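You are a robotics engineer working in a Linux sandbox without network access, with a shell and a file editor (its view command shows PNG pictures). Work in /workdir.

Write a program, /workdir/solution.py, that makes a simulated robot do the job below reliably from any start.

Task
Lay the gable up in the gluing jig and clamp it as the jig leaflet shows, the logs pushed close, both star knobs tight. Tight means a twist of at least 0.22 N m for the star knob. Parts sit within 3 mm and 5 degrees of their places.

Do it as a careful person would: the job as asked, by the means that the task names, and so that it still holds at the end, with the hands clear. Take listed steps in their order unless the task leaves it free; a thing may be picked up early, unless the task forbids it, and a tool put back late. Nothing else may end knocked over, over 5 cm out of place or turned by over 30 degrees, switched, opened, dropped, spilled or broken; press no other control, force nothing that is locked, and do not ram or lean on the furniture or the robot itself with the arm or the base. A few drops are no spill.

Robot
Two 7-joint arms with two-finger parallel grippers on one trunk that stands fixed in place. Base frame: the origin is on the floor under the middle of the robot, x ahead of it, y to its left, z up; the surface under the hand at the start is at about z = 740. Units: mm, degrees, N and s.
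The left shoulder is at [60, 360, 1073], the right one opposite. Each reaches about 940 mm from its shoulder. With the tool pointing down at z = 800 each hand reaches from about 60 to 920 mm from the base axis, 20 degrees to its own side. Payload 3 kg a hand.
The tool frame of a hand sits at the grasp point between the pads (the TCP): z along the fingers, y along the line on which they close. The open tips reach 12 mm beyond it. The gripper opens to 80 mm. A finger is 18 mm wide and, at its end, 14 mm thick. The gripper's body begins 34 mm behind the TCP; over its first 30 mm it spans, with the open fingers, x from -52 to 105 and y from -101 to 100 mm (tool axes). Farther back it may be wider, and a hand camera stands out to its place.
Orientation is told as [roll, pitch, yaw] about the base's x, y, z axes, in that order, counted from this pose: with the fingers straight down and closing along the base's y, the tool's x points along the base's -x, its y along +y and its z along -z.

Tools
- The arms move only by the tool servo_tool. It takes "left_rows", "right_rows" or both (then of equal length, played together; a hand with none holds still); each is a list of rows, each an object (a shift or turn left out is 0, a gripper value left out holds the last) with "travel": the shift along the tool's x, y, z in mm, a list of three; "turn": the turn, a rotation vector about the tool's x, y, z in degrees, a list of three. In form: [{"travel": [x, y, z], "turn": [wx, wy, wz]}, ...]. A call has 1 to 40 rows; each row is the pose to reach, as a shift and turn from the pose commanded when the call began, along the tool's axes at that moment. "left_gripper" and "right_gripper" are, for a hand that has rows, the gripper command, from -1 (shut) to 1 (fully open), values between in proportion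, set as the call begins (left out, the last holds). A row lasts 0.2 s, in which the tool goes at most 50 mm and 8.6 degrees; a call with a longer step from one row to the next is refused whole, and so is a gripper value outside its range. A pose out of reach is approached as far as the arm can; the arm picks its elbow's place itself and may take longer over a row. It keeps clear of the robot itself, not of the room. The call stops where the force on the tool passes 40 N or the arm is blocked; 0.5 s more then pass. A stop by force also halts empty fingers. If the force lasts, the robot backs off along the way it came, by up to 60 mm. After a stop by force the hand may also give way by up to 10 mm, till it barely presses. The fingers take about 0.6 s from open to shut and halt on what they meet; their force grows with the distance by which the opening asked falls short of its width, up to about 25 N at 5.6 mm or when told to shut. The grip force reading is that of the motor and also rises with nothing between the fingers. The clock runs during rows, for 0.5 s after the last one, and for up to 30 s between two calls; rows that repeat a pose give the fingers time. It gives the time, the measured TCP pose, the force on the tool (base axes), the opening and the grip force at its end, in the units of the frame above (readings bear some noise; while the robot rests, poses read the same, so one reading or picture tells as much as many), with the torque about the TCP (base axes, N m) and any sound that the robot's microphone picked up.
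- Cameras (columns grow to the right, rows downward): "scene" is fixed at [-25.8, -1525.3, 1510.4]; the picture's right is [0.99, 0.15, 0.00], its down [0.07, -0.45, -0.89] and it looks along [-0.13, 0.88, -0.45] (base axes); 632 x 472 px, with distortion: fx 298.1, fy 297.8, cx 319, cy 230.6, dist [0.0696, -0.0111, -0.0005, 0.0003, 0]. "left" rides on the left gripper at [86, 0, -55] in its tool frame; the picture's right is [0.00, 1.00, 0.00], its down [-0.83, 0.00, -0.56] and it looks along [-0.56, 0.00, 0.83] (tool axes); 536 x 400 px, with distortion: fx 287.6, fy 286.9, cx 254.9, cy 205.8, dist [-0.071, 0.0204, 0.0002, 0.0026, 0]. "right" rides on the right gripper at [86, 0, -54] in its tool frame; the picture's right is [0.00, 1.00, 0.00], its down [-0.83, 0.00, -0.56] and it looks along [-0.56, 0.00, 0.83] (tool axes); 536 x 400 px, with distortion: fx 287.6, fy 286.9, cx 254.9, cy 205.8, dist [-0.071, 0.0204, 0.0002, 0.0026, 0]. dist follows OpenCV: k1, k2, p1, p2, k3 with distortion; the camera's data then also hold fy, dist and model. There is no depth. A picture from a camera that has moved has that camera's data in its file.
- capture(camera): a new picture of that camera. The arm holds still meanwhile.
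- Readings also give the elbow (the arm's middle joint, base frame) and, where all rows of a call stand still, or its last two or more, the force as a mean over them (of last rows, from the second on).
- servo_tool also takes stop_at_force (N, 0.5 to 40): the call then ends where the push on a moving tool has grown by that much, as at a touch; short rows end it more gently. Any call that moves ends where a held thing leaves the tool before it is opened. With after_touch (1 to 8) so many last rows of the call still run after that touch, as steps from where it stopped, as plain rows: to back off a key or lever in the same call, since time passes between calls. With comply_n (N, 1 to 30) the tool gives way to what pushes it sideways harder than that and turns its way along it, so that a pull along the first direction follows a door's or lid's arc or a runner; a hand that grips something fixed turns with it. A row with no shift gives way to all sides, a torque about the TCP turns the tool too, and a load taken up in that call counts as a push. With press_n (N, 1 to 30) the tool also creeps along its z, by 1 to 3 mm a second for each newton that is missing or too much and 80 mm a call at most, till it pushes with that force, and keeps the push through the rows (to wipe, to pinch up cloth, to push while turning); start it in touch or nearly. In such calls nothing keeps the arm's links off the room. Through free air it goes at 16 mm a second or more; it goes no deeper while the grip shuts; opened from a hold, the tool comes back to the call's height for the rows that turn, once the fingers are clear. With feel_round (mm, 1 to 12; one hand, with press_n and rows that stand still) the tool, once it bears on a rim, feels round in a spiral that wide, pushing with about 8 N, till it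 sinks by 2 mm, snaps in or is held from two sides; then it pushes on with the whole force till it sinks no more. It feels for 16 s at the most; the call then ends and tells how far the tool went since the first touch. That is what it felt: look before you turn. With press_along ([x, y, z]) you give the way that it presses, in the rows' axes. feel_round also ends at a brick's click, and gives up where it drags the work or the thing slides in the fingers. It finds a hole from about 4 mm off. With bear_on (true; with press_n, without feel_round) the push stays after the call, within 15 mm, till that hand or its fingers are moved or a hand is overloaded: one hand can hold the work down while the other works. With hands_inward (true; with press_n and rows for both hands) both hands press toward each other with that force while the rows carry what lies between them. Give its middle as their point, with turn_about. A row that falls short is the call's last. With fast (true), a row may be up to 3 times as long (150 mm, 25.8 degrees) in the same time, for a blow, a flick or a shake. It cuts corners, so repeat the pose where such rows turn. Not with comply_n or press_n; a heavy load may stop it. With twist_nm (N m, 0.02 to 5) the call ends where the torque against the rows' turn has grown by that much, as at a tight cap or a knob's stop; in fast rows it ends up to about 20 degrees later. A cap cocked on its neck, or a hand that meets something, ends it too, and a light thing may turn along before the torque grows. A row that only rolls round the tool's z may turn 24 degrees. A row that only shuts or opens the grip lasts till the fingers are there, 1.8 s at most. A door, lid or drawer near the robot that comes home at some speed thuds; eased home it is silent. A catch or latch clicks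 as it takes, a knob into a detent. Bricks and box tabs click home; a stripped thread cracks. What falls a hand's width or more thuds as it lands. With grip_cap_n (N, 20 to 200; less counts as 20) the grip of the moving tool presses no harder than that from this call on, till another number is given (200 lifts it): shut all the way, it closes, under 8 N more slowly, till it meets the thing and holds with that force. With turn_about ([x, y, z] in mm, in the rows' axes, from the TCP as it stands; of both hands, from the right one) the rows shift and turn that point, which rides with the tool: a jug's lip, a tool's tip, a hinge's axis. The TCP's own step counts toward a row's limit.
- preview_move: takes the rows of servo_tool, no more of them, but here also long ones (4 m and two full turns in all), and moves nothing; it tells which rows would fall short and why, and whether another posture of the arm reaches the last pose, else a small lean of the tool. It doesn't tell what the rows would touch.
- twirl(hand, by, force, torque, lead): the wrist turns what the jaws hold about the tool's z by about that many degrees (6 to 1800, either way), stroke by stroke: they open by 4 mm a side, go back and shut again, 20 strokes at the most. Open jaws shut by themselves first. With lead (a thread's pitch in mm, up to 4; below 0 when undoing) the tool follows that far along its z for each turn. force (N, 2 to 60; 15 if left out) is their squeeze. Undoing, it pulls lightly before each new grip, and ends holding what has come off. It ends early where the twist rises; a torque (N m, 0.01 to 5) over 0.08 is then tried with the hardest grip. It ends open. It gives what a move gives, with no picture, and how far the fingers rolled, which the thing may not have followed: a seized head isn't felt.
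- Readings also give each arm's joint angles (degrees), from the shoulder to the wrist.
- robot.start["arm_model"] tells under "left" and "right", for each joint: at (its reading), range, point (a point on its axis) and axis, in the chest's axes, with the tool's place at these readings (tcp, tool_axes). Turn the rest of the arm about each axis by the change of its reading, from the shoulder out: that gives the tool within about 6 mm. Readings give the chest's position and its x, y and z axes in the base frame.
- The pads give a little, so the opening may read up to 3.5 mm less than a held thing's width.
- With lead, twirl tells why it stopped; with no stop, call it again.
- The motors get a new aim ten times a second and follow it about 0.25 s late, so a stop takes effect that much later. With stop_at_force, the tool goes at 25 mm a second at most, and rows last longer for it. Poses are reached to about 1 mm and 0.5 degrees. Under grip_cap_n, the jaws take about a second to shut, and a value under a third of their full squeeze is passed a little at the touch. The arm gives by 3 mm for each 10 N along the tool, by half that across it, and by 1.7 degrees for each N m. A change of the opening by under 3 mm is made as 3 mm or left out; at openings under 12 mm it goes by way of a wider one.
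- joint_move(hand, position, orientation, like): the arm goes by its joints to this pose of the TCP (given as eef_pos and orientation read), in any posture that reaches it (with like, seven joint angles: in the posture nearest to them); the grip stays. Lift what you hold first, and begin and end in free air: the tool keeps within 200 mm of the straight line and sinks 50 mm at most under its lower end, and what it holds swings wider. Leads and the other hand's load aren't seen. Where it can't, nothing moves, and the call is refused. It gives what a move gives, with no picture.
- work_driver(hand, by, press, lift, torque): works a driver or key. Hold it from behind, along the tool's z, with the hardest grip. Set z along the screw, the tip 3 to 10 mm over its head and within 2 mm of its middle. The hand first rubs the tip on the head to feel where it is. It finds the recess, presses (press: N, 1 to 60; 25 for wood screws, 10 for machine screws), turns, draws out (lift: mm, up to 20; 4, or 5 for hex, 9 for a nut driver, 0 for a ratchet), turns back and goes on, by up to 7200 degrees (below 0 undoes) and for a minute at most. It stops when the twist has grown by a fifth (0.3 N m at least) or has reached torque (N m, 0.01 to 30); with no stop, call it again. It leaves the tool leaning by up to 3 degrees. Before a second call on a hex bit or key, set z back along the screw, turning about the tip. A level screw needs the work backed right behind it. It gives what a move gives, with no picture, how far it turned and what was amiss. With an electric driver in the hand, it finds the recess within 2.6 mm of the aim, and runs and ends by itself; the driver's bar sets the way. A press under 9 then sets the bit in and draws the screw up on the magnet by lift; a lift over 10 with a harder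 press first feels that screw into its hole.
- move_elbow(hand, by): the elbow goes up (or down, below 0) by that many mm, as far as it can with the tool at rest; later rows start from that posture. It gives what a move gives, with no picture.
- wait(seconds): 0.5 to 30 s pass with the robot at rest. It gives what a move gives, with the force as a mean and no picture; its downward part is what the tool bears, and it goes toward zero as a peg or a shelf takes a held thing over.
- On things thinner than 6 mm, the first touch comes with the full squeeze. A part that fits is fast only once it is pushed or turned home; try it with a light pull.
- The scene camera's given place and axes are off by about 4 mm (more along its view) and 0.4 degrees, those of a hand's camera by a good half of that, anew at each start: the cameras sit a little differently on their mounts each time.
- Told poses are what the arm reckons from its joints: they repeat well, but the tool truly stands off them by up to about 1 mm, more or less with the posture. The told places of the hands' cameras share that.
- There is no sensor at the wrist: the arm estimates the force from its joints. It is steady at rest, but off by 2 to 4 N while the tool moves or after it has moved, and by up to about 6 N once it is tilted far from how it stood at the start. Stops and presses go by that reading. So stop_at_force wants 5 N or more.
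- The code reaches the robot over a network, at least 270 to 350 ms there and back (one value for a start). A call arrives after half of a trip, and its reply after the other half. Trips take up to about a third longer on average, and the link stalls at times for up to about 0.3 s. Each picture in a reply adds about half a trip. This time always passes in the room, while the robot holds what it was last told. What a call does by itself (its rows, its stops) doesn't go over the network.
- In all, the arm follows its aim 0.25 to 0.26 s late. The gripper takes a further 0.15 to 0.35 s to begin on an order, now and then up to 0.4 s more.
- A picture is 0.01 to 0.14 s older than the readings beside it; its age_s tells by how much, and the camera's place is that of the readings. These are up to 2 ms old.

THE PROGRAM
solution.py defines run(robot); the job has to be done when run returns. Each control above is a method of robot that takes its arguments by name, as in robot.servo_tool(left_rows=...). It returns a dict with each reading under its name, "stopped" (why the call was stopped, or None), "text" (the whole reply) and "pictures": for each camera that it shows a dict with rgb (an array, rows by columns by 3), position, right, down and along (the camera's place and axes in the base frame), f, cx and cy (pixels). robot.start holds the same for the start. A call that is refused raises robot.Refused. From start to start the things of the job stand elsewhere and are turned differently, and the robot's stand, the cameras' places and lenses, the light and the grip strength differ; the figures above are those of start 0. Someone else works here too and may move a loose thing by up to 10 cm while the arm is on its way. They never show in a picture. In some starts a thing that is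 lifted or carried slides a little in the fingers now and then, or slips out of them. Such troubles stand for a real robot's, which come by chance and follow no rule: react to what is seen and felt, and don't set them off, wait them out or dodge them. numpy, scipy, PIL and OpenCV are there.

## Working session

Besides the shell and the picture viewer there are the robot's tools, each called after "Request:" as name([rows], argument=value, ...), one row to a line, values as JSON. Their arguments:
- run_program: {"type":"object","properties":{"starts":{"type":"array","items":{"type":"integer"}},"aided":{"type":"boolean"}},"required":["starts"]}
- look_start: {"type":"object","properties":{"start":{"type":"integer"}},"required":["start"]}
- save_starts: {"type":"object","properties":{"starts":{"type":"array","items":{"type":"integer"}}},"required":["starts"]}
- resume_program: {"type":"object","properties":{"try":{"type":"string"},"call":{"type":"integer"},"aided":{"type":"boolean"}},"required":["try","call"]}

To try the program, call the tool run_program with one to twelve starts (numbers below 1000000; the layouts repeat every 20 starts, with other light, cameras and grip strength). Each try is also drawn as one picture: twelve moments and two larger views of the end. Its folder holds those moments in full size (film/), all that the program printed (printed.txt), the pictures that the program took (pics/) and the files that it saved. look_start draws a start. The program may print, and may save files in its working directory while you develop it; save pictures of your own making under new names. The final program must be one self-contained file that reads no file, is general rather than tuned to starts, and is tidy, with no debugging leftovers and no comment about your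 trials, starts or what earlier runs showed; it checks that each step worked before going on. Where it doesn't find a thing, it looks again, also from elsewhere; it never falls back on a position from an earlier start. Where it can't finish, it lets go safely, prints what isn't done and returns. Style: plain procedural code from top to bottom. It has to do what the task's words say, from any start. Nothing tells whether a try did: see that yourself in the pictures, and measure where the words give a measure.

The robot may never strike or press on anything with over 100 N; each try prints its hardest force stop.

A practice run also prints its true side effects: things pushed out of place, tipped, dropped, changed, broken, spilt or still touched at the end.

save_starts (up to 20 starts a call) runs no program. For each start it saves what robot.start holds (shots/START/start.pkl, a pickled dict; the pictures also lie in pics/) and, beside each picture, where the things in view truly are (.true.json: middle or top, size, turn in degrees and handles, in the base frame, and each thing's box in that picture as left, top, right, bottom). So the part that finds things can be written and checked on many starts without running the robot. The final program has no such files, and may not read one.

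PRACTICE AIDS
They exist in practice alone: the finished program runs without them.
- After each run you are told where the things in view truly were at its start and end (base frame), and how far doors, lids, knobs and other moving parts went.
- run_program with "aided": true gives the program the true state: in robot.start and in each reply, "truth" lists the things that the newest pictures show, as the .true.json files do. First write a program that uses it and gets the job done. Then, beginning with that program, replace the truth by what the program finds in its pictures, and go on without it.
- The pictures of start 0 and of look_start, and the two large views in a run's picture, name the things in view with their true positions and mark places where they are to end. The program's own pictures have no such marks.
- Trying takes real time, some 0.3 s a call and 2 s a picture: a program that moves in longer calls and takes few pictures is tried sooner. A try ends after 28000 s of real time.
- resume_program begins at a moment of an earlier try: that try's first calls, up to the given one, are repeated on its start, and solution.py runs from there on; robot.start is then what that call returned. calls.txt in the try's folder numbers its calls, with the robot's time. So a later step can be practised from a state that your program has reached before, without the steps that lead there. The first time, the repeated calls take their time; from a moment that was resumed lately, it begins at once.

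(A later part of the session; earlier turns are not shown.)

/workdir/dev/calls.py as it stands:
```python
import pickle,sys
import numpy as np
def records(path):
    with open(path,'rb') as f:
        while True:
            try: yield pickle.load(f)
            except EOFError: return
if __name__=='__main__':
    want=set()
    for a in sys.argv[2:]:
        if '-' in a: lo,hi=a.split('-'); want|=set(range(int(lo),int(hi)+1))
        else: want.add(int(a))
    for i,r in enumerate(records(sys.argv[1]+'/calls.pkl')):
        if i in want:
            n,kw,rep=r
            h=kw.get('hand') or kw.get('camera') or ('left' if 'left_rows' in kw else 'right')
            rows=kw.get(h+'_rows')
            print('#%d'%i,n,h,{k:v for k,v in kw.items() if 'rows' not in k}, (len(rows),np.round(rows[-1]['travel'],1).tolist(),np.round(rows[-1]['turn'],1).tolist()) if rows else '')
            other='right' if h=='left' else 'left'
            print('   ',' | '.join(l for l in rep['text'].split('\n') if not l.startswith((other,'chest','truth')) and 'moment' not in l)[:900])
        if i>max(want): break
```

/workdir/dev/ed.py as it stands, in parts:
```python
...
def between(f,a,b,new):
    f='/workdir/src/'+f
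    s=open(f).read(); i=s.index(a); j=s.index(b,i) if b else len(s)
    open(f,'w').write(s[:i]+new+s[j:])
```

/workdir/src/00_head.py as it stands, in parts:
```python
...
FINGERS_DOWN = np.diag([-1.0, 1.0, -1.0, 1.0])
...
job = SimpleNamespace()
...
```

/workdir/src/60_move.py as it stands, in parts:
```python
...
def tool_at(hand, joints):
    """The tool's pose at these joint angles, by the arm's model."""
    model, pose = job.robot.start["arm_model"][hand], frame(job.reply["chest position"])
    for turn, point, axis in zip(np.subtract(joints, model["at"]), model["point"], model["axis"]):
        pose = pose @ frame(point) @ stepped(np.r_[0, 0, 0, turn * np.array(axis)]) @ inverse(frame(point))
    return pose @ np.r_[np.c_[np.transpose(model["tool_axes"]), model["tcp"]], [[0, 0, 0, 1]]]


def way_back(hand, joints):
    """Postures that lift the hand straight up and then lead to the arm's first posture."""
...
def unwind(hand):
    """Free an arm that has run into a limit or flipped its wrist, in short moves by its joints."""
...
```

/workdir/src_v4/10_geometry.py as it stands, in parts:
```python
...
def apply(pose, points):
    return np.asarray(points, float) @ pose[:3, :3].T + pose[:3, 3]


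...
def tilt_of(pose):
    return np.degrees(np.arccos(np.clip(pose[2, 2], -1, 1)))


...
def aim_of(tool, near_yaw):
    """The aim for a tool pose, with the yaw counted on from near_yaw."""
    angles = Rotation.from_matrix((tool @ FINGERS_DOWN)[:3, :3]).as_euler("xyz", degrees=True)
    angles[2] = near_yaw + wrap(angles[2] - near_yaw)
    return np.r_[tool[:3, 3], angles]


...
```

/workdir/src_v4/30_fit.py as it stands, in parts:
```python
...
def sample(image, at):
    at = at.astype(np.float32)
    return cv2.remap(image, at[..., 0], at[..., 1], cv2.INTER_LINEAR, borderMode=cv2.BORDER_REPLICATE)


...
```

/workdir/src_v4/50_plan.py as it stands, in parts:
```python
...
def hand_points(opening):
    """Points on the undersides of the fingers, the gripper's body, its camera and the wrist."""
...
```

```bash
cd /workdir && cat src/80_run.py src/50_plan.py; cat dev/debug.py dev/x_resume.py dev/mk_resume.py dev/build.py
```

```text
# ---------------------------------------------------------------- the job

def start_job(robot):
    job.robot, job.reply = robot, robot.start
    job.aim = {hand: told_aim(hand) for hand in SIDE}
    job.mount = {hand: np.eye(4) for hand in SIDE}
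    job.hand = job.held = job.jig = None
    job.table_z, job.jig_level, job.jig_tint, job.jig_lost = TABLE_Z, {}, {}, False
    job.bench = np.array([400.0, 0.0, TABLE_Z])
    job.boards, job.pegs, job.loose, job.placed = {}, [], [], {}
    job.no_leaflet = np.zeros(len(np.arange(*MAP_Y)), bool)
    job.failed_grasps, job.doubted, job.drags, job.poor_searches = [], [], 0, 0


def get_bearings():
    """Find the jig and calibrate both cameras on it. The bench is the free table before the jig."""
    job.hand = "left"
    for hand in ("right", "left"):
        use(hand)
        if hand == "right":
            find_jig(hand)
            job.bench[:2] = job.jig[:2, 3] - [150, 0]
        calibrate(hand)
    job.table_z = job.bench[2] = np.mean(list(job.jig_level.values())) - JIG_HEIGHT


def recover(trouble):
    """After a mishap: free the hand, get clear, and forget where the loose parts were."""
    hand = job.hand
    if job.held:
        with suppress(Shortfall):
            glide(hand, raised(job.aim[hand], 25), pace=10)
    elif job.aim[hand][2] < TRAVEL_Z - 5:
        with suppress(Shortfall):
            let_go(hand, 8)
    if isinstance(trouble, Shortfall):
        unwind(hand)
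    if job.held:
        set_aside(hand)
    else:
        job.loose = []
    if job.jig_lost:
        find_jig(hand)
        job.jig_lost = False


def do_next_step(after_mishap):
    if len(job.jig_level) < len(SIDE):
        get_bearings()
    step = len(job.placed)
    if not (after_mishap and is_on_its_post(job.hand, step)):
        put(take(step), step)
    elif STEPS[step][0] == "knob":
        tighten_again(job.hand, step)
    else:
        job.placed[step] = STEPS[step][1]
    if step in job.placed:
        check(job.hand, step)


def withdraw(trouble):
    """Put down whatever is still held and take the hand out of the way."""
    for _ in range(3):
        try:
            if trouble:
                recover(trouble)
            park(job.hand)
            return
        except (Mishap, job.robot.Refused) as mishap:
            trouble = mishap


def run(robot):
    start_job(robot)
    trouble, done, tries = None, 0, 0
    while done < len(STEPS) and tries < TRIES_PER_STEP:
        try:
            if trouble:
                recover(trouble)
            do_next_step(after_mishap=bool(trouble))
            trouble = None
        except (Mishap, robot.Refused) as mishap:
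            print(f"Setback: {mishap}")
            trouble = mishap
        tries += 1
        if len(job.placed) > done:
            done, tries, job.drags, job.poor_searches = done + 1, 0, 0, 0
    withdraw(trouble)
    missing = [kind for kind, _ in STEPS[len(job.placed):]]
    print("Not done: " + ", ".join(missing) if missing else "The gable is laid up and clamped.")
# ---------------------------------------------------------------- planning

def shoulder_of(hand):
    return SHOULDER * [1, SIDE[hand], 1]


def stretch(hand, tool):
    """How far the arm has to stretch for a tool pose; its last joint sits 88 mm off the tool's axis."""
    wrist = apply(tool, WRIST_PLACE) - shoulder_of(hand)
    along = wrist @ tool[:3, 2]
    return np.hypot(along, np.linalg.norm(wrist - along * tool[:3, 2]) - 88)


def strain(hand, tool):
    """The aim that gives a tool pose, and how awkward that is for the arm (infinite if out of reach)."""
    x, y, _ = tool[:3, 3] - shoulder_of(hand)
    bearing = np.degrees(np.arctan2(y, x))
    middle = bearing - 45 * SIDE[hand]
    aim = aim_of(tool, middle)
    length = stretch(hand, tool)
    from_other_arm = np.linalg.norm((apply(tool, WRIST_PLACE) - shoulder_of(hand) * [1, -1, 1])[:2])
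    if not NEAREST < length < FARTHEST or from_other_arm < 200:
        return aim, np.inf
    near_a_limit = max(length - FARTHEST + 15, NEAREST + 20 - length, 235 - from_other_arm, 0)
    return aim, (0.004 * abs(aim[5] - bearing) + 0.12 * max(abs(aim[5] - middle) - 145, 0) + 0.02 * abs(bearing)
                 + 0.1 * near_a_limit + 0.03 * tilt_of(tool @ FINGERS_DOWN))


def within_reach(hand, aim):
    """The aim, drawn toward the shoulder as far as needed."""
    aim = np.array(aim, float)
    while stretch(hand, tool_frame(aim)) > FARTHEST - 10:
        aim[:2] += 0.02 * (shoulder_of(hand)[:2] - aim[:2])
    return aim


def eased(hand, aim):
    """The aim, with the hand leant away from the shoulder as far as the elbow needs."""
    axis = np.cross([0, 0, 1], aim[:3] - shoulder_of(hand))
    lean = Rotation.from_rotvec(axis / np.linalg.norm(axis) * 0.5, degrees=True).as_matrix()
    tool = tool_frame(aim)
    while stretch(hand, tool) < NEAREST and tool[2, 2] < -0.5:
        tool[:3, :3] = lean @ tool[:3, :3]
    return aim_of(tool, aim[5])


def camera_aim(hand, place, pitch):
    """The aim that puts the hand's camera at a place, looking forward and down."""
    aim = np.r_[0, 0, 0, 0, pitch, 0.0]
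    aim[:3] = place - apply(tool_frame(aim), CAMERA_PLACE)
    return within_reach(hand, aim)


def hand_points(opening):
    """Points on the undersides of the fingers, the gripper's body, its camera and the wrist."""
    def patch(x0, x1, y0, y1, z, step):
        xs, ys = (np.linspace(a, b, int(np.ceil((b - a) / step)) + 1) for a, b in ((x0, x1), (y0, y1)))
        return [[x, y, z] for x in xs for y in ys]

    inner = opening / 2
    finger = (patch(-9, 9, inner, inner + FINGER_THICKNESS, 12, 3.5) + patch(-9, 9, inner + 15, inner + 15, 2, 6)
              + patch(-10, 10, inner + 17, inner + 17, -6, 5) + patch(-11, 11, inner + 22, inner + 27, -18, 6))
    body = (patch(-21, 21, -103, 103, -31, 7) + patch(-54, -25, -21, 21, -40, 7) + patch(70, 110, -46, 46, -44, 8)
            + patch(-62, 62, -62, 62, -110, 62) + patch(-75, 75, -75, 75, -220, 75))
    return np.vstack([finger, np.array(finger) * [1, -1, 1], body])


def rise_needed(heights, points):
    return max(float(np.max(height_at(heights, points) + 1.0 - points[:, 2])), 0.0)


def intrusion(points):
    """How far points reach into the room behind the jig where the leaflets lean back."""
    beyond = points[:, 0] - 0.72 * (points[:, 2] - job.table_z) - job.bench[0] - LEAFLET_X
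    return float(np.max(beyond * ~job.no_leaflet[map_cells(points)[0]], initial=0))


def on_edge(kind, pose):
    return not SHAPES[kind]["round"] and abs(pose[2, 1]) > 0.8


def top_outward(part):
    """A part's pose. A log on its edge has likely rolled off its board, so its top face looks away from that."""
    to_board = (job.boards.get(1, part).pose - part.pose)[:3, 3]
    swapped = part.kind in LOGS and on_edge(part.kind, part.pose) and part.pose[:3, 2] @ to_board > 0
    return part.pose @ frame(angles=(0, 180 * swapped, 0))


def grips(part):
    """Ways to take a part: tool poses, each with the line that the pads are to cover and a cost."""
    shape = SHAPES[part.kind]
    foot, top = shape["span"]
    pose = part.pose @ frame((0, 0, (foot + top) / 2))
    width, half = np.ptp(shape["outline"][:, 1]), (top - foot) / 2
    if on_edge(part.kind, pose):
        pose, width, half = pose @ frame(angles=(-90 * np.sign(pose[2, 1]), 0, 0)), 2 * half, width / 2
    leaning = tilt_of(pose) > 5
    pitches = (0, 12, -12, 24, -24) + tuple(range(-180, 180, 12) if leaning else ())
    for rank, offset in enumerate(GRIP_AT[part.kind]):
        line = apply(pose, np.linspace([offset, 0, -half], [offset, 0, half], 15))
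        for spin in range(0, 360, 15 if shape["round"] else 180):
            for pitch in set(pitches):
                for roll in (0,) if shape["round"] else (0, -5, 5, -10, 10, -15, 15):
                    tool = pose @ frame((offset, 0, 0), (roll, pitch, spin)) @ frame((0, 0, 8)) @ FINGERS_DOWN
                    askew, stays_tipped = abs(roll) + min(abs(pitch), 30), max(pitch - 28, -50 - pitch, 0)
                    if tool[2, 2] < -0.6:
                        yield tool, line, width, 0.7 * rank + 0.1 * askew + 0.3 * stays_tipped


def held_pose(kind, tool, pose):
    """A part's pose in the tool frame once the pads have centred it and squared it up."""
    held = inverse(tool) @ pose
    held[1, 3] = 0.0
    if SHAPES[kind]["round"]:
        across = np.array([0.0, 1.0, 0.0]) - held[1, 2] * held[:3, 2]
    else:
        across = held[:3, 1 + np.argmax(np.abs(held[1, 1:3]))]
    across = across * np.sign(across[1]) / np.linalg.norm(across)
    held[:3, :3] = Rotation.align_vectors([[0, 1, 0]], [across])[0].as_matrix() @ held[:3, :3]
    return held


def plan_placing(hand, kind, held, place, heights, from_yaw=None):
    """The best aim for holding a part at its place, and its cost (infinite if there is none)."""
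    best = None, np.inf
    if kind == "knob" and held[2, 2] > -np.cos(np.radians(5)):
        return best
    points = hand_points(np.ptp(SHAPES[kind]["outline"][:, 1]) + 7)
    may_drop = 7 if kind == "washer" else 2
    for spin in range(0, 360, 15) if SHAPES[kind]["round"] else [0]:
        tool = place @ frame(angles=(0, 0, spin)) @ inverse(held)
        aim, cost = strain(hand, tool)
        cost += 0.6 * intrusion(apply(tool, points)) + (0 if from_yaw is None else 0.003 * abs(aim[5] - from_yaw))
        if cost < best[1] and tool[2, 2] < -0.75 and rise_needed(heights, apply(tool, points)) < may_drop:
            best = aim, cost
    return best


def apart(tool, other):
    """How much two poses of the hand differ, at its grasp point, camera or wrist."""
    marks = [np.zeros(3), CAMERA_PLACE, WRIST_PLACE]
    return np.linalg.norm(apply(tool, marks) - apply(other, marks), axis=1).max()


def plan_grasp(part, step, hands=tuple(SIDE)):
    """The best way to take a part, counting how it can then be put in its place; None if there is none."""
    others = all_things(but=part)
    rooms = [(7.0, height_map(others, 4), 0.0), (2.5, height_map(others, 1), 2.5)]
    options = []
    for ideal, line, width, cost in grips(part):
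        for gap, heights, cramped in rooms:
            points = apply(ideal, hand_points(width + 2 * gap))
            tool = frame((0, 0, rise_needed(heights, points))) @ ideal
            x, _, z = apply(inverse(tool), line).T
            covered = np.mean((np.abs(x) < 8.5) & (z > -5.5) & (z < 12))
            for hand in hands if covered > 0.05 and intrusion(points) < 6 + 8 * job.drags else ():
                aim, awkward = strain(hand, tool)
                total = cost + cramped + awkward + 25 * max(0.7 - covered, 0) + 0.6 * intrusion(points)
                total += sum(max(6 - apart(tool, failed.tool) / 20, 0)
                             for failed in job.failed_grasps if failed.hand == hand)
                options.append(SimpleNamespace(hand=hand, aim=aim, tool=tool, width=width, opening=width + 2 * gap,
                                               shallow=covered < 0.35, cost=total))
    best, heights = None, height_map(others, 1)
    for option in sorted(options, key=lambda option: option.cost):
        if option.cost >= (np.inf if best is None else best.cost):
            break
        held = held_pose(part.kind, option.tool, part.pose)
        option.cost += min(plan_placing(option.hand, part.kind, held, set_down_pose(step), heights)[1], 14)
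        if best is None or option.cost < best.cost:
            best = option
    return best


def plan_drag(part):
    """For a hemmed-in part: a hand, its aim on the part's top, and the shift that brings it into the open."""
    others = all_things(but=part)
    heights, surroundings = height_map(others, 0), height_map(others, 20)
    points = apply(part.pose, SHAPES[part.kind]["points"])
    foot, top = points[:, 2].min(), points[:, 2].max()

    def hindrance(shift):
        blocked = np.mean([height_at(heights, points + share * shift) > foot + 3 for share in (0.3, 0.6, 1)])
        off_the_table = part.pose[0, 3] + shift[0] < job.bench[0] - 30 and shift[0] < 0
        crowded = np.mean(height_at(surroundings, points + shift) > foot + 3)
        return 5 * blocked + crowded + off_the_table + intrusion(points + shift + [70, 0, 0]) / 15

    shift = min(np.c_[circle(30.0), np.zeros(24)], key=hindrance)
    options = []
    for hand in SIDE:
        for turn in range(0, 360, 30):
            tool = tool_frame(np.r_[part.pose[:2, 3] + 0.1 * shift[:2], top + 12, 0, 0, yaw_of(part.pose) + turn])
            aim, cost = strain(hand, tool)
            room = apply(tool, hand_points(0))
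            options.append((cost + rise_needed(heights, room) + intrusion(room) + (turn % 180 != 90), hand, aim))
    cost, hand, aim = min(options, key=lambda option: option[0])
    if cost == np.inf:
        raise Mishap(f"the {part.kind} is out of reach")
    return hand, aim, shift


def set_down_pose(step):
    """Where a step's part is let go: a log short of its place, to leave room for the finger."""
    kind, place = STEPS[step]
    return job.jig @ frame((-23 * (kind in LOGS), 0, 0)) @ place


def plan_setting_aside(hand, kind, held):
    """The aim that stands a held part as upright as can be on the bench, between the boards."""
    heights = height_map(all_things(), 10)
    shape, options = SHAPES[kind], []
    points = hand_points(np.ptp(shape["outline"][:, 1]) + 20)
    for y in (0, -40, 40, -80, 80, -120, 120):
        for yaw in (0, 90, -90) if shape["round"] else (90, -90):
            for pitch in range(-30, 54, 3):
                tool = tool_frame([0, 0, 0, 0, pitch, yaw])
                pose = tool @ held
                corners = apply(pose, shape["corners"]) - [*pose[:2, 3], 0]
                shift = frame(job.bench + [-8 - pose[0, 3], y - pose[1, 3], -corners[:, 2].min()])
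                drop = max(rise_needed(heights, apply(shift @ tool, points)),
                           rise_needed(heights, apply(shift @ pose, shape["points"])) - 1)
                aim, cost = strain(hand, frame((0, 0, drop)) @ shift @ tool)
                slant = tilt_of(pose) if shape["round"] else np.degrees(np.arcsin(abs(pose[2, 0])))
                astray = max(np.abs(corners[:, 1] + y).max() - 150, 0)
                options.append((cost + 0.2 * slant + drop + astray + 0.01 * abs(y), aim))
    return min(options, key=lambda option: option[0])[1]


# ======================= DEBUG =======================
import pickle, time, functools
_LOG = []
def _six(p): return np.round(np.r_[p[:3,3],Rotation.from_matrix(p[:3,:3]).as_euler('xyz',degrees=True)],1).tolist()
def _say(*a):
    with open('trace.txt','a') as f: print('%4.0f #%d'%(job.reply['t'],len(_LOG)),*[np.round(x,1).tolist() if isinstance(x,np.ndarray) else (round(float(x),2) if isinstance(x,(float,np.floating)) else x) for x in a],file=f)
class _Rec:
    def __init__(s,r): s.r=r; s.start=r.start; s.Refused=r.Refused
    def __getattr__(s,n):
        def f(**kw):
            r=getattr(s.r,n)(**kw); _LOG.append(n)
            with open('calls.pkl','ab') as fh: pickle.dump((n,kw,dict(r)),fh)
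            if r.get('stopped') or n=='twirl':
                h=kw.get('hand') or ('left' if 'left_rows' in kw else 'right')
                _say('   stop',n,r[h+'_eef_pos'],'F',r[h+'_contact_force'],'w',r[h+'_gripper_width'],(r.get('stopped') or '')[:110],[l for l in r['text'].split('\n') if l.startswith(('stops','fingers','sound','heard'))])
            elif 'out of reach' in r.get('text',''): _say('   SHORT',[l for l in r['text'].split('\n') if 'out of reach' in l])
            elif 'sound' in r.get('text',''): _say('   sound',[l for l in r['text'].split('\n') if 'sound' in l])
            if r.get('truth'): job.truth=r['truth']
            return r
        return f
def _tr(kind):
    return [(t['centre'],t['yaw'],t['tilt']) for t in getattr(job,'truth',[]) if all(w in t['name'] for w in kind.split()) and 'size' in t and 'leaflet' not in t['name']]
def _wrap(name,after):
    g=globals()[name]
    def f(*a,**k):
        try: r=g(*a,**k)
        except Mishap as e:
            if not hasattr(e,'said'): e.said=1; _say('MISHAP in',name,e)
            raise
        after(r,*a); return r
    globals()[name]=f
_wrap('find_jig',lambda r,h:_say('jig',_six(job.jig)))
_wrap('calibrate',lambda r,h:_say('cal',h,_six(job.jig),_six(job.mount[h])))
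_wrap('find_parts',lambda r,*a:_say('  loose',' | '.join('%s %s %.2f'%(p.kind.split()[0],np.round(_six(p.pose)).astype(int).tolist(),p.score) for p in job.loose).replace(', ',',')))
_wrap('look_closer',lambda r,h,p:_say('closer',p.kind,_six(p.pose),p.score,_tr(p.kind)))
_wrap('plan_grasp',lambda r,p,*a:_say('grasp',p.kind,r.hand,r.aim,'open',r.opening,'cost',r.cost,'shallow'*bool(r.shallow)) if len(a)>1 and r else None)
_wrap('take',lambda r,s:_say('TOOK',job.held.kind,_six(job.held.pose),'w',job.held.width))
_wrap('look_at_held',lambda r,h:_say('held',_six(job.held.pose),'world',_six(r['tool']@job.held.pose),_tr(job.held.kind)))
_wrap('follow_jig',lambda r,*a:_say('  jig',_six(job.jig),_tr('jig')))
_wrap('misplacement',lambda r,v,s:_say('CHECK',STEPS[s][0],*r))
_wrap('thread_on',lambda r,h,s,a:_say('thread',r,told_aim(h),a))
_wrap('set_aside',lambda r,h:_say('ASIDE',[(p.kind,_six(p.pose),round(p.score,2)) for p in job.loose[-1:]]))
_wrap('plan_drag',lambda r,p:_say('DRAG',p.kind,*r))
_wrap('unwind',lambda r,h:_say('UNWOUND',job.reply[h+'_joint angles']))
_wrap('push_again',lambda r,h,s,v:_say('PUSHED AGAIN',s))
_wrap('tighten_again',lambda r,h,s:_say('TIGHTENED AGAIN',s))
for _n in ('put','check','recover','do_next_step'): _wrap(_n,lambda *a:None)
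_bf=best_fit
def best_fit(views,kind,starts,*a,**k):
    r=_bf(views,kind,starts,*a,**k)
    if len(views)==1: _say('     fit',kind,len(starts),r.score,'moved',r.pose[:3,3]-starts[0][:3,3])
    return r
_run=run
def run(robot):
    with open('calls.pkl','wb') as fh: pickle.dump(dict(robot.start),fh)
    open('trace.txt','w').close()
    _run(_Rec(robot)); _say('END cpu',time.process_time())
_S={150.8: {'mount': {'left': [[0.9999923845803572, 0.0017453283658983088, -0.0034906460986589448, -0.3], [-0.0017453177327606355, 0.9999984769132877, 6.092332930453056e-06, 0.9], [0.003490651415223732, 0.0, 0.9999939076577904, -0.2], [0.0, 0.0, 0.0, 1.0]], 'right': [[0.9999984769132877, 1.2184591627751978e-05, -0.0017452858334771775, -0.8], [0.0, 0.9999756307053949, 0.0069812602979615525, -0.0], [0.001745328365898309, -0.006981249664896758, 0.9999741076557991, -1.6], [0.0, 0.0, 0.0, 1.0]]}, 'jig': [[1.0, 0.0, 0.0, 570.2], [0.0, 0.9999984769132877, -0.0017453283658983088, -30.1], [0.0, 0.0017453283658983088, 0.9999984769132877, 761.9], [0.0, 0.0, 0.0, 1.0]], 'level': {'right': 761.3, 'left': 761.9}, 'tint': {'left': 0.7147233490409022, 'right': 0.7393452273736774}, 'done': 2, 'hand': 'left'}, 331.1: {'mount': {'left': [[0.9999984769132877, 0.0017453177327606355, 6.092332930453056e-06, -0.6], [-0.0017453283658983088, 0.9999923845803572, 0.0034906460986589448, 2.1], [0.0, -0.003490651415223732, 0.9999939076577904, -0.2], [0.0, 0.0, 0.0, 1.0]], 'right': [[0.9999984769132877, -0.0017453257076118663, -3.046171104809261e-06, 2.2], [0.0017453283658983088, 0.9999969538288952, 0.0017453257076118663, -1.0], [2.117582368135751e-22, -0.0017453283658983088, 0.9999984769132877, 0.5], [0.0, 0.0, 0.0, 1.0]]}, 'jig': [[0.9999847691815926, -0.00523596383141958, 0.0017453044413689102, 619.5], [0.005235955856592642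, 0.9999862922474269, 9.138476197794182e-06, 71.3], [-0.001745328365898309, 8.470329472543003e-22, 0.9999984769132878, 761.9], [0.0, 0.0, 0.0, 1.0]], 'level': {'right': 762.0, 'left': 761.9}, 'tint': {'left': 0.705226342929099, 'right': 0.8404685103579401}, 'done': 7, 'hand': 'left'}, 1423.8: {'mount': {'left': [[0.9999969538288952, 0.0017453283658983088, 0.0017453257076118663, -1.1], [-0.0017453257076118663, 0.9999984769132877, -3.046171104809261e-06, 3.1], [-0.0017453283658983088, 2.117582368135751e-22, 0.9999984769132877, -2.1], [0.0, 0.0, 0.0, 1.0]], 'right': [[0.9999862922474267, 0.005235931932136121, 1.8276924558205033e-05, -0.9], [-0.005235963831419579, 0.9999801999887294, 0.0034906035662378133, 1.3], [-1.6940658945086007e-21, -0.0034906514152237326, 0.9999939076577904, 0.1], [0.0, 0.0, 0.0, 1.0]]}, 'jig': [[0.9999969538288952, 0.001748371874077093, 0.001742276878224663, 520.4], [-0.0017453257076118663, 0.9999969485123265, -0.0017483718740770927, 20.6], [-0.0017453283658983088, 0.001745325707611866, 0.9999969538288952, 762.4], [0.0, 0.0, 0.0, 1.0]], 'level': {'right': 761.1, 'left': 762.4}, 'tint': {'left': 0.606797381422697, 'right': 0.651369396648648}, 'done': 4, 'hand': 'right'}, 1890.1: {'mount': {'left': [[0.9999984769132877, 0.0017453257076118663, -3.046171104809261e-06, 0.8], [-0.0017453283658983088, 0.9999969538288952, -0.0017453257076118663, -0.7], [2.117582368135751e-22, 0.0017453283658983088, 0.9999984769132877, -6.3], [0.0, 0.0, 0.0, 1.0]], 'right': [[1.0, -0.0, 0.0, -0.1], [0.0, 0.9999984769132877, 0.0017453283658983088, -1.5], [-0.0, -0.0017453283658983088, 0.9999984769132877, -4.4], [0.0, 0.0, 0.0, 1.0]]}, 'jig': [[0.9999984769132877, -3.046171104809261e-06, 0.0017453257076118663, 519.6], [2.117582368135751e-22, 0.9999984769132877, 0.0017453283658983088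, 120.1], [-0.0017453283658983088, -0.0017453257076118663, 0.9999969538288952, 761.1], [0.0, 0.0, 0.0, 1.0]], 'level': {'right': 762.8, 'left': 761.1}, 'tint': {'left': 0.6808851352747218, 'right': 0.7427891820363826}, 'done': 4, 'hand': 'right'}, 1823.0: {'mount': {'left': [[0.9999984769132877, -0.0017453257076118663, 3.046171104809261e-06, 1.7], [0.0017453283658983088, 0.9999969538288952, -0.0017453257076118663, -0.2], [-2.117582368135751e-22, 0.0017453283658983088, 0.9999984769132877, 1.5], [0.0, 0.0, 0.0, 1.0]], 'right': [[0.9999969538288952, -0.001748371874077093, 0.001742276878224663, -0.1], [0.0017453257076118663, 0.9999969485123265, 0.0017483718740770927, 0.7], [-0.0017453283658983088, -0.001745325707611866, 0.9999969538288952, 1.4], [0.0, 0.0, 0.0, 1.0]]}, 'jig': [[0.9999984769132877, -0.0017453257076118663, -3.046171104809261e-06, 620.1], [0.0017453283658983088, 0.9999969538288952, 0.0017453257076118663, 20.4], [2.117582368135751e-22, -0.0017453283658983088, 0.9999984769132877, 761.8], [0.0, 0.0, 0.0, 1.0]], 'level': {'right': 761.4, 'left': 761.8}, 'tint': {'left': 0.6135880005859056, 'right': 0.6409344625796327}, 'done': 5, 'hand': 'right'}, 1779.8: {'mount': {'left': [[1.0, -0.0, 0.0, 2.0], [0.0, 0.9999984769132877, 0.0017453283658983088, -0.4], [-0.0, -0.0017453283658983088, 0.9999984769132877, 1.3], [0.0, 0.0, 0.0, 1.0]], 'right': [[0.9999939076577904, 0.003490651415223732, 0.0, 0.8], [-0.003490651415223732, 0.9999939076577904, -0.0, -0.1], [-0.0, 0.0, 1.0, 6.1], [0.0, 0.0, 0.0, 1.0]]}, 'jig': [[1.0, 0.0, 0.0, 670.5], [0.0, 1.0, 0.0, -29.2], [0.0, 0.0, 1.0, 761.8], [0.0, 0.0, 0.0, 1.0]], 'level': {'right': 760.5, 'left': 761.8}, 'tint': {'left': 0.6107906820042421, 'right': 0.6568205162950842}, 'done': 11, 'hand': 'right'}}
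_start_job=start_job
def start_job(robot):
    _start_job(robot); r=robot.start
    key=r['left_eef_pos'][0]+r['right_eef_pos'][0]+r['left_eef_pos'][1]+r['right_eef_pos'][1]
    s=_S[min(_S,key=lambda k:abs(k-key))]
    job.mount={h:np.array(m) for h,m in s['mount'].items()}; job.jig=np.array(s['jig']); job.jig_level=s['level']; job.jig_tint=s['tint']
    job.table_z=np.mean(list(job.jig_level.values()))-21; job.bench=np.r_[job.jig[:2,3]-[150,0],job.table_z]
    job.placed={k:STEPS[k][1] for k in range(s['done'])}; job.hand=s['hand']
    job.boards={k:SimpleNamespace(kind='board',pose=frame((job.jig[0,3]-20,job.jig[1,3]+305*k,job.table_z+9))) for k in (1,-1)[:1+(s['done']>3)]}
    job.until=s['done']+1+(s['done'] in (4,6,8,10))
class _Enough(BaseException): pass
_next=do_next_step
def do_next_step():
    if len(job.placed)>=job.until: raise _Enough
    _next()
_run2=run
def run(robot):
    try: _run2(robot)
    except _Enough: print('ENOUGH',len(job.placed))
_srch=search
def search(kind):
    r=_srch(kind); _say('SEARCHED',kind,[(_six(p.pose),round(float(p.score),2)) for p in r],_tr(kind)); return r
# usage: mk_resume.py RUN:CALL ...  -> dev/x_resume.py, a tail that restores the program's state at those moments
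exec(open('dev/lib.py').read())
import re
S={}
for a in sys.argv[1:]:
    name,call=a.split(':'); call=int(call); run='runs/'+name
    vs=run_setup(run,max(call,22)); done=0; last=''
    done=done_at(run,call)
    for i,r in enumerate(records(run+'/calls.pkl')):
        if i==call: rep=r[2]; break
    hand='left' if np.linalg.norm(np.array(rep['left_eef_pos'])-[380,760,1100])>20 else 'right'
    S[round(rep['left_eef_pos'][0]+rep['right_eef_pos'][0]+rep['left_eef_pos'][1]+rep['right_eef_pos'][1],1)]=dict(mount={h:m.tolist() for h,m in job.mount.items()},jig=job.jig.tolist(),level=job.jig_level,tint={h:float(t) for h,t in job.jig_tint.items()},done=done,hand=hand)
    print(a,done,hand,rep['t'])
open('dev/x_resume.py','w').write('_S='+repr(S)+'''
_start_job=start_job
def start_job(robot):
    _start_job(robot); r=robot.start
    key=r['left_eef_pos'][0]+r['right_eef_pos'][0]+r['left_eef_pos'][1]+r['right_eef_pos'][1]
    s=_S[min(_S,key=lambda k:abs(k-key))]
    job.mount={h:np.array(m) for h,m in s['mount'].items()}; job.jig=np.array(s['jig']); job.jig_level=s['level']; job.jig_tint=s['tint']
    job.table_z=np.mean(list(job.jig_level.values()))-21; job.bench=np.r_[job.jig[:2,3]-[150,0],job.table_z]
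    job.placed={k:STEPS[k][1] for k in range(s['done'])}; job.hand=s['hand']
    job.boards={k:SimpleNamespace(kind='board',pose=frame((job.jig[0,3]-20,job.jig[1,3]+305*k,job.table_z+9))) for k in (1,-1)[:1+(s['done']>3)]}
    job.until=s['done']+1+(s['done'] in (4,6,8,10))
class _Enough(BaseException): pass
_next=do_next_step
def do_next_step(after_mishap):
    if len(job.placed)>=job.until: raise _Enough
    _next(after_mishap)
_run2=run
def run(robot):
    try: _run2(robot)
    except _Enough: print('ENOUGH',len(job.placed))
_srch=search
def search(kind):
    r=_srch(kind); _say('SEARCHED',kind,[(_six(p.pose),round(float(p.score),2)) for p in r],_tr(kind)); return r
''')
import glob,sys
s='\n\n'.join(open(f).read().rstrip('\n')+'\n' for f in sorted(glob.glob('/workdir/src/*.py')))
if 'final' not in sys.argv: s+=open('/workdir/dev/debug.py').read()
for a in sys.argv[1:]:
    if a.endswith('.py'): s+='\n'+open(a).read()
compile(s,'solution.py','exec'); open('/workdir/solution.py','w').write(s); print(s.count('\n'),'lines')
```

```bash
cd /workdir && ls dev | tr '\n' ' ' && cat dev/lib.py | head -60 && ls -t dev/*.py | head -5
```

```text
a0.txt a1.txt base.py build.py calls.py cam.py debug.py ed.py hard.txt hard23.txt inhand.pkl jc.py lib.py mk_resume.py mkset.py montage.py mot.py mounts.pkl o.png r_023.txt r_023_before.txt r_all.txt r_base_hard.txt r_new.txt r_new2.txt r_old016.txt reg.sh set set_found0.pkl set_found1.pkl spot0.pkl spot1.pkl t1.py t2.py t3.py t_bare.py t_cal.py t_chk.py t_chk2.py t_col.py t_find.py t_hyp.py t_jig.py t_k.py t_lab.py t_lab2.py t_last.py t_leaf.py t_ls.py t_m.py t_moved.py t_parts.py t_plan.py t_plan2.py t_prev.py t_see.py t_set.py t_shape.py t_slip.py t_spot.py t_why.py t_x.py x_drop.py x_jam.py x_prev.py x_resume.py x_short.py x_tip.py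 x_two.py import glob,pickle,sys,os
import numpy as np, cv2
for _f in sorted(glob.glob('/workdir/src/[0-8]*.py')):
    exec(compile(open(_f).read(),_f,'exec'))
if 'job' not in globals(): job=SimpleNamespace()
job.mount={'left':np.eye(4),'right':np.eye(4)}; job.poor_searches=int(os.environ.get('POOR',0))
def load(n): return pickle.load(open(n,'rb'))
def save(n,im): cv2.imwrite(n,np.ascontiguousarray(np.asarray(im)[:,:,::-1]))
def gam(im,g=0.6): return (255*(np.clip(im,0,255)/255.)**g).astype(np.uint8)
def V(path,hand=None):
    p=load(path); hand=hand or ('right' if 'right' in os.path.basename(path) else 'left')
    v=make_view(p,hand,tool_frame(p['tool']),p['width']); v['truth']=p.get('truth'); v['name']=path; return v
def draw(view,items,scale=2,crop=None,others=(),g=0.6):
    im=cv2.resize(gam(view['image'],g),None,fx=scale,fy=scale,interpolation=cv2.INTER_CUBIC)
    for kind,pose in items:
        idx=visible_edges(view,kind,pose,others)
        for u in project(view,apply(pose,SHAPES[kind]['points'][idx])):
            u=(u+.5)*scale-.5; cv2.circle(im,(int(round(u[0])),int(round(u[1]))),0 if scale<3 else 1,(0,255,0),-1)
    if crop:
        u=(project(view,items[0][1][:3,3])+.5)*scale-.5; im=cv2.getRectSubPix(im,crop,(float(round(u[0])),float(round(u[1]))))
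    return im[::-1,::-1].copy()
def six(p): return np.round(np.r_[p[:3,3],Rotation.from_matrix(p[:3,:3]).as_euler('xyz',degrees=True)],2)
np.set_printoptions(suppress=True,linewidth=200)
sys.path.insert(0,'/workdir/dev')
from calls import records
def run_views(run,upto=10**9):
    """call number -> view, for the captures of a run (with the truth that came with them)."""
    out={}
    for i,r in enumerate(records(run+'/calls.pkl')):
        if i>upto: break
        if i==0: job.reply=r; continue
        n,kw,rep=r
        if n=='capture':
            h=kw['camera']; v=make_view(rep['pictures'][h],h,tool_frame(told_aim(h)),opening_of(h)); v['truth']=rep.get('truth'); v['name']=(run,i); out[i]=v
        elif 'left_eef_pos' in rep: job.reply=rep
    return out
def run_state(run):
    import re
    job.jig_level={}
    for l in open(run+'/trace.txt'):
        m=re.search(r' cal (\w+) (\[.*?\]) (\[.*?\])',l)
        if m:
            j,mt=eval(m[2]),eval(m[3]); job.mount[m[1]]=frame(mt[:3],mt[3:]); job.jig=frame(j[:3],j[3:]); job.jig_level[m[1]]=j[2]
    job.table_z=np.mean(list(job.jig_level.values()))-21
    job.bench=np.r_[job.jig[:2,3]-[150,0],job.table_z]
    job.boards, job.pegs, job.loose, job.placed = {}, [], [], {}
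    job.failed_grasps, job.doubted, job.drags, job.no_leaflet = [], [], 0, np.zeros(1520,bool)
def run_setup(run,upto=10**9):
    vs=run_views(run,upto); run_state(run); job.jig_tint={}
    for h in SIDE:
        n=[int(l.split('#')[1].split()[0]) for l in open(run+'/trace.txt') if ' cal '+h in l][0]
        cal=[v for i,v in sorted(vs.items()) if v['hand']==h and i<=n][-4:]
        job.jig_tint[h]=tint(cal,'jig',job.jig,[.9,.9,0])
    return vs
KINDS=LOGS[::-1]+CLAMP_PARTS
def load_set(f):
    d=load(f)
    for v in d['views']: v['image']=v['image'].astype(np.float32)
    job.mount=d['mount']; job.jig=d['jig']; job.table_z=d['table_z']; job.jig_tint=d['tint']
    job.bench=np.r_[job.jig[:2,3]-[150,0],job.table_z]
dev/jc.py
dev/x_two.py
dev/t_jig.py
dev/x_jam.py
dev/t_chk2.py
```

```bash
cd /workdir && export OMP_NUM_THREADS=1 OPENBLAS_NUM_THREADS=1 && cat dev/ed.py && python - <<'E'
exec(open('dev/ed.py').read())
between('60_move.py','def way_back(hand, joints):','def unwind(hand):','''def way_back(hand, joints):
    """Postures that lift the hand and lead it straight to where it began, while the joints come round."""
    first = job.robot.start[f"{hand}_joint angles"]
    limits = np.transpose(job.robot.start["arm_model"][hand]["range"]) + [[3], [-3]]
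    here, goal = (tool_at(hand, posture)[:3, 3] for posture in (joints, first))
    top = np.r_[here[:2], max(here[2], job.table_z + 330)]
    places = np.r_[np.linspace(here, top, 4)[1:], np.linspace(top, goal, 8)[1:]]
    return [least_squares(lambda posture: np.r_[tool_at(hand, posture)[:3, 3] - place, posture - near],
                          np.clip(near, *limits), bounds=limits).x
            for place, near in zip(places, np.r_[[joints] * 2, np.linspace(joints, first, 8)])]


''')
E
sed -n '/^def way_back/,/^def use/p' src/60_move.py
cat > dev/t_way.py <<'E'
exec(open('dev/lib.py').read())
import random
random.seed(1)
rows=[]
runs=sorted(glob.glob('runs/031_*')+glob.glob('runs/027_*'))
special={'031_start244':81,'027_start235':80,'027_start240':145}
for run in runs:
    recs=[]
    for i,r in enumerate(records(run+'/calls.pkl')):
        if i==0: start={k:v for k,v in r.items() if k!='pictures'}; continue
        if 'left_eef_pos' in r[2]:
            h=r[1].get('hand') or ('left' if 'left_rows' in r[1] else 'right')
            recs.append((i,h,r[2][h+'_joint angles'],r[2]['chest position']))
    job.robot=SimpleNamespace(start=start); job.table_z=740
    pick=random.sample(recs,6)+[x for x in recs if x[0]==special.get(os.path.basename(run))]
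    for i,h,q,ch in pick:
        job.reply={'chest position':ch}
        way=[np.array(q)]+way_back(h,q)
        path=[a+(b-a)*s for a,b in zip(way[:-1],way[1:]) for s in np.linspace(0,1,6)]
        T=[tool_at(h,p) for p in path]; pts=np.array([apply(t,hand_points(30)[::7]) for t in T])
        late=pts[18:]
        rows.append((T[0][2,3],min(t[2,3] for t in T)-T[0][2,3],late[...,2].min(),max(tilt_of(t@FINGERS_DOWN) for t in T),(late[...,0]-.72*(late[...,2]-740)).max(),np.abs(np.diff(way,axis=0)).max(),np.abs(way[-1]-start[h+'_joint angles']).max()))
        if i==special.get(os.path.basename(run)): print(run,i,np.round(rows[-1])); print(np.round([np.r_[p,aim_of(tool_at(h,p),0)] for p in way]).astype(int))
print('z0 dip minz tilt xreach step end'); print(np.round(np.percentile(rows,[0,5,50,95,100],axis=0)))
E
time python dev/t_way.py
```

```text
def sub(f,a,b,n=1):
    f='/workdir/src/'+f if not f.startswith('/') else f
    s=open(f).read(); assert s.count(a)==n,(f,a,s.count(a))
    open(f,'w').write(s.replace(a,b))
def between(f,a,b,new):
    f='/workdir/src/'+f
    s=open(f).read(); i=s.index(a); j=s.index(b,i) if b else len(s)
    open(f,'w').write(s[:i]+new+s[j:])
def way_back(hand, joints):
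    """Postures that lift the hand and lead it straight to where it began, while the joints come round."""
    first = job.robot.start[f"{hand}_joint angles"]
    limits = np.transpose(job.robot.start["arm_model"][hand]["range"]) + [[3], [-3]]
    here, goal = (tool_at(hand, posture)[:3, 3] for posture in (joints, first))
    top = np.r_[here[:2], max(here[2], job.table_z + 330)]
    places = np.r_[np.linspace(here, top, 4)[1:], np.linspace(top, goal, 8)[1:]]
    return [least_squares(lambda posture: np.r_[tool_at(hand, posture)[:3, 3] - place, posture - near],
                          np.clip(near, *limits), bounds=limits).x
            for place, near in zip(places, np.r_[[joints] * 2, np.linspace(joints, first, 8)])]


def unwind(hand):
    """Free an arm that has run into a limit or flipped its wrist, in short moves by its joints."""
    for posture in way_back(hand, job.reply[f"{hand}_joint angles"]):
        aim = aim_of(tool_at(hand, posture), 0).tolist()
        with suppress(job.robot.Refused):
            job.reply = job.robot.joint_move(hand=hand, position=aim[:3], orientation=aim[3:], like=posture.tolist())
    job.aim[hand] = told_aim(hand)


def use(hand):
runs/027_start235 80 [ 790.    0. 1024.   19.  391.   33.    0.]
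[[ -98  -34  164  118   16   30 -208  304  170  790    1    0  -96]
 [ -96  -22  161  122   16   34 -206  305  172  881   -1    4 -100]
 [ -97  -10  161  124   15   38 -206  306  174  974   -3   11 -101]
 [ -97   -1  161  124   15   41 -206  307  176 1067   -5   18 -102]
 [ -85    3  141  124   13   51 -177  353  114 1069  -13    6 -135]
 [ -71    3  118  120   10   63 -146  399   51 1071   -8   -9 -170]
 [ -45  -22   85  118    5   69 -115  446  -14 1074   12   13  153]
 [ -37  -19   69  124    5   62  -84  488  -79 1081   -2   13  113]
 [ -25   -9   49  124    4   62  -53  531 -144 1085   -3    2   75]
 [ -10   -3   26  119    2   64  -22  575 -207 1089    0    0   37]
 [   5    2    4  113    0   65    9  619 -270 1092    0    0    0]]
runs/027_start235 80 [ 790.    0. 1024.   19.  391.   33.    0.]
[[ -98  -34  164  118   16   30 -208  304  170  790    1    0  -96]
 [ -96  -22  161  122   16   34 -206  305  172  881   -1    4 -100]
 [ -97  -10  161  124   15   38 -206  306  174  974   -3   11 -101]
 [ -97   -1  161  124   15   41 -206  307  176 1067   -5   18 -102]
 [ -85    3  141  124   13   51 -177  353  114 1069  -13    6 -135]
 [ -71    3  118  120   10   63 -146  399   51 1071   -8   -9 -170]
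 [ -45  -22   85  118    5   69 -115  446  -14 1074   12   13  153]
 [ -37  -19   69  124    5   62  -84  488  -79 1081   -2   13  113]
 [ -25   -9   49  124    4   62  -53  531 -144 1085   -3    2   75]
 [ -10   -3   26  119    2   64  -22  575 -207 1089    0    0   37]
 [   5    2    4  113    0   65    9  619 -270 1092    0    0    0]]
runs/027_start240 145 [ 847.    0. 1050.   24.  505.   18.    0.]
[[  18   78   31   26  -21  101   24  696  -18  847    0   24    7]
 [  18   73   32   25  -21  106   24  697  -17  920    0   23    8]
 [  18   68   32   24  -20  110   24  698  -17  994    2   20    9]
 [  18   63   33   22  -20  111   24  698  -17 1069    4   15    9]
 [  16   52   28   40  -17  109   24  677  -35 1068   -3   18    9]
 [  15   42   23   57  -15  104   24  655  -53 1068   -8   19    9]
 [  15   32   18   73  -12   96   24  632  -72 1067  -10   17    8]
 [  15   22   15   87   -9   88   24  610  -91 1066   -9   14    7]
 [  16   13   11  100   -6   78   24  587 -110 1066   -7    9    5]
 [  17    5    8  112   -3   69   24  565 -130 1066   -4    5    3]
 [  18   -3    6  123    0   60   24  542 -149 1065    0    0    0]]
runs/031_start244 81 [ 851.    0. 1014.   49.  297.   34.    0.]
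[[ -19   29   34  119  164  -33 -130  480  262  851   -8    1   25]
 [ -18   14   37  126  161  -30 -130  483  261  920   -7  -12   19]
 [ -16    1   37  128  161  -30 -130  486  261  991   -6  -23   16]
 [ -14  -11   35  129  161  -30 -130  489  260 1064   -5  -34   15]
 [  -8  -11   34  132  146  -30 -110  490  268 1067   -5  -38   19]
 [  -2  -13   33  140  127  -27  -91  493  275 1069   -2  -44   14]
 [   0  -23   26  153  102   -7  -72  499  282 1070  -13  -48   10]
 [  -4  -29   13  157   69   27  -52  501  288 1071  -28  -35    5]
 [  -5  -25    6  149   43   47  -33  500  295 1074  -27  -18   -1]
 [  -1  -21    3  142   22   55  -13  498  303 1077  -17   -6   -2]
 [   5  -19    2  138    0   61    6  498  310 1079    0    0    0]]
z0 dip minz tilt xreach step end
[[ 762.  -92.  825.    7.  271.    5.    0.]
 [ 764.    0.  986.   10.  288.    6.    0.]
 [ 812.    0. 1029.   18.  391.   12.    0.]
 [ 941.    0. 1054.   49.  516.   32.    0.]
 [1102.    0. 1074.   84.  559.   83.    0.]]
real	0m36.834s
user	0m36.479s
sys	0m0.272s
```

```bash
cd /workdir && export OMP_NUM_THREADS=1 OPENBLAS_NUM_THREADS=1 && sed -i "s/if i==special.get(os.path.basename(run)): print/if rows[-1][2]<960 or rows[-1][5]>45: print/; s/random.sample(recs,6)/random.sample(recs,10)/" dev/t_way.py && time python dev/t_way.py | cut -c1-110 | head -90
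```

```text
runs/027_start233 190 [814.   0. 929.  46. 407.  59.   0.]
[[-123  -25  134  141   42   27  -24  521 -317  814    0    0   -1]
 [-125   -6  129  145   41   32  -24  526 -316  894   17   -3   -7]
 [-132   10  131  145   40   40  -24  530 -315  977   33   -4  -10]
 [-138   21  133  143   40   47  -24  532 -314 1063   44   -8  -10]
 [-122   19  117  136   35   58  -19  535 -308 1058   46    1   -4]
 [ -65  -40   72  135   23   55  -14  539 -306 1055  -20   -5    6]
 [ -59  -33   66  137   21   52   -9  538 -299 1055  -14   -8    4]
 [ -48  -24   56  138   17   50   -5  538 -292 1055   -6   -8    1]
 [ -32  -16   40  137   12   51    0  539 -286 1053    0   -6    0]
 [ -14  -11   22  134    6   53    5  542 -280 1050    1   -3    0]
 [   6   -8    4  131    1   56   10  545 -274 1047    0    0    0]]
runs/027_start237 143 [761.   0. 809. 101. 435.  90.   0.]
[[ -89   60   60  147 -140   37   86  490 -392  761    0  -31   -1]
 [-104   57   74  153 -140   30   86  494 -390  859    6  -41   -3]
 [-118   68   84  156 -140   21   86  498 -388  960   31  -50  -22]
 [-123   80   91  155 -139   14   86  500 -388 1064   59  -56  -43]
 [ -45  -10   70  155 -107   84   76  521 -367 1055 -102  -10   44]
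 [ -35  -11   60  148  -90   73   67  531 -337 1055  -86  -13   34]
 [ -25  -10   51  141  -73   67   57  541 -307 1054  -69  -15   24]
 [ -16   -7   40  135  -55   63   47  551 -278 1053  -51  -13   15]
 [  -7   -4   29  129  -37   61   37  561 -249 1051  -33   -9    8]
 [   3   -1   17  124  -19   59   28  572 -220 1050  -16   -5    3]
 [  13    2    5  120    0   58   18  583 -191 1048    0    0    0]]
runs/031_start246 86 [764.   0. 999.  58. 271.  74.   0.]
[[ -25   15    9  160  -80   14  -26  366  399  764    0   12  -90]
 [ -24  -10    9  170  -82   10  -26  372  399  858   14   16  -90]
 [ -30  -24   -2  171 -101  -15  -26  386  400  954   32    7  -98]
 [ -31  -37  -10  171 -103  -28  -26  390  400 1059   50    4  -98]
 [  -7  -46   18  171  -61   46  -24  403  409 1057   49   36  -57]
 [  -8  -41   17  166  -50   50  -22  412  413 1057   43   28  -49]
 [  -8  -37   14  161  -41   52  -20  422  417 1056   36   19  -41]
 [  -9  -32   11  156  -31   54  -17  433  422 1056   29   12  -32]
 [ -10  -29    7  151  -21   55  -15  446  426 1055   20    6  -23]
 [ -10  -25    4  148  -10   56  -13  458  430 1054   10    2  -12]
 [ -11  -21    0  144    0   57  -10  471  435 1052    0    0    0]]
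z0 dip minz tilt xreach step end
[[ 754. -113.  809.    6.  214.    5.    0.]
 [ 764.  -26.  984.   10.  279.    6.    0.]
 [ 812.    0. 1026.   18.  411.   12.    0.]
 [1098.    0. 1054.   45.  510.   32.    0.]
 [1102.    0. 1079.  101.  584.   90.    0.]]
real	1m0.157s
user	0m59.867s
sys	0m0.192s
```

```bash
cd /workdir && export OMP_NUM_THREADS=1 OPENBLAS_NUM_THREADS=1 && python - <<'E'
exec(open('dev/ed.py').read())
between('60_move.py','def way_back(hand, joints):','def unwind(hand):','''def way_back(hand, posture):
    """Postures that lift the hand and lead it straight to where it began, while the joints come round."""
    first = np.array(job.robot.start[f"{hand}_joint angles"])
    limits = np.transpose(job.robot.start["arm_model"][hand]["range"]) + [[3], [-3]]
    here, goal = tool_at(hand, posture)[:3, 3], tool_at(hand, first)[:3, 3]
    top = np.r_[here[:2], max(here[2], job.table_z + 330)]
    places = np.r_[np.linspace(here, top, 4)[1:], np.linspace(top, goal, 8)[1:]]
    for place, share in zip(places, np.r_[0, 0, 0, 1 / np.arange(7, 0, -1)]):
        near = np.clip(posture + share * (first - posture), *limits)
        posture = least_squares(lambda joints: np.r_[tool_at(hand, joints)[:3, 3] - place, joints - near],
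                                near, bounds=limits).x
        yield posture


''')
E
sed -i 's/+way_back(h,q)/+list(way_back(h,q))/' dev/t_way.py; time python dev/t_way.py | cut -c1-110 | head -70
```

```text
runs/027_start237 143 [761.   0. 900.  70. 453.  61.   0.]
[[ -89   60   60  147 -140   37   86  490 -392  761    0  -31   -1]
 [-104   57   74  153 -140   30   86  494 -390  859    6  -41   -3]
 [-119   63   87  157 -140   22   86  495 -390  963   21  -52  -13]
 [-126   72   97  157 -140   15   86  493 -391 1068   40  -63  -27]
 [-119   70   94  155 -120   12   76  507 -361 1065   47  -51  -29]
 [-112   67   92  153 -101    9   67  521 -332 1061   52  -41  -28]
 [-106   65   90  152  -83    7   57  536 -303 1057   55  -33  -25]
 [ -99   61   91  151  -65    7   47  551 -273 1053   54  -28  -22]
 [ -93   57   94  146  -45   16   37  567 -243 1047   47  -20  -15]
 [ -33   -5   53  128  -22   51   28  577 -219 1045  -18  -11    7]
 [  13    2    5  120    0   58   18  583 -191 1048    0    0    0]]
z0 dip minz tilt xreach step end
[[ 754. -113.  900.    7.  210.    5.    0.]
 [ 764.  -26.  989.    9.  277.    6.    0.]
 [ 812.    0. 1029.   18.  407.   12.    0.]
 [1098.    0. 1055.   49.  506.   23.    0.]
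 [1102.    0. 1079.   71.  582.   61.    0.]]
real	0m46.327s
user	0m46.122s
sys	0m0.163s
```

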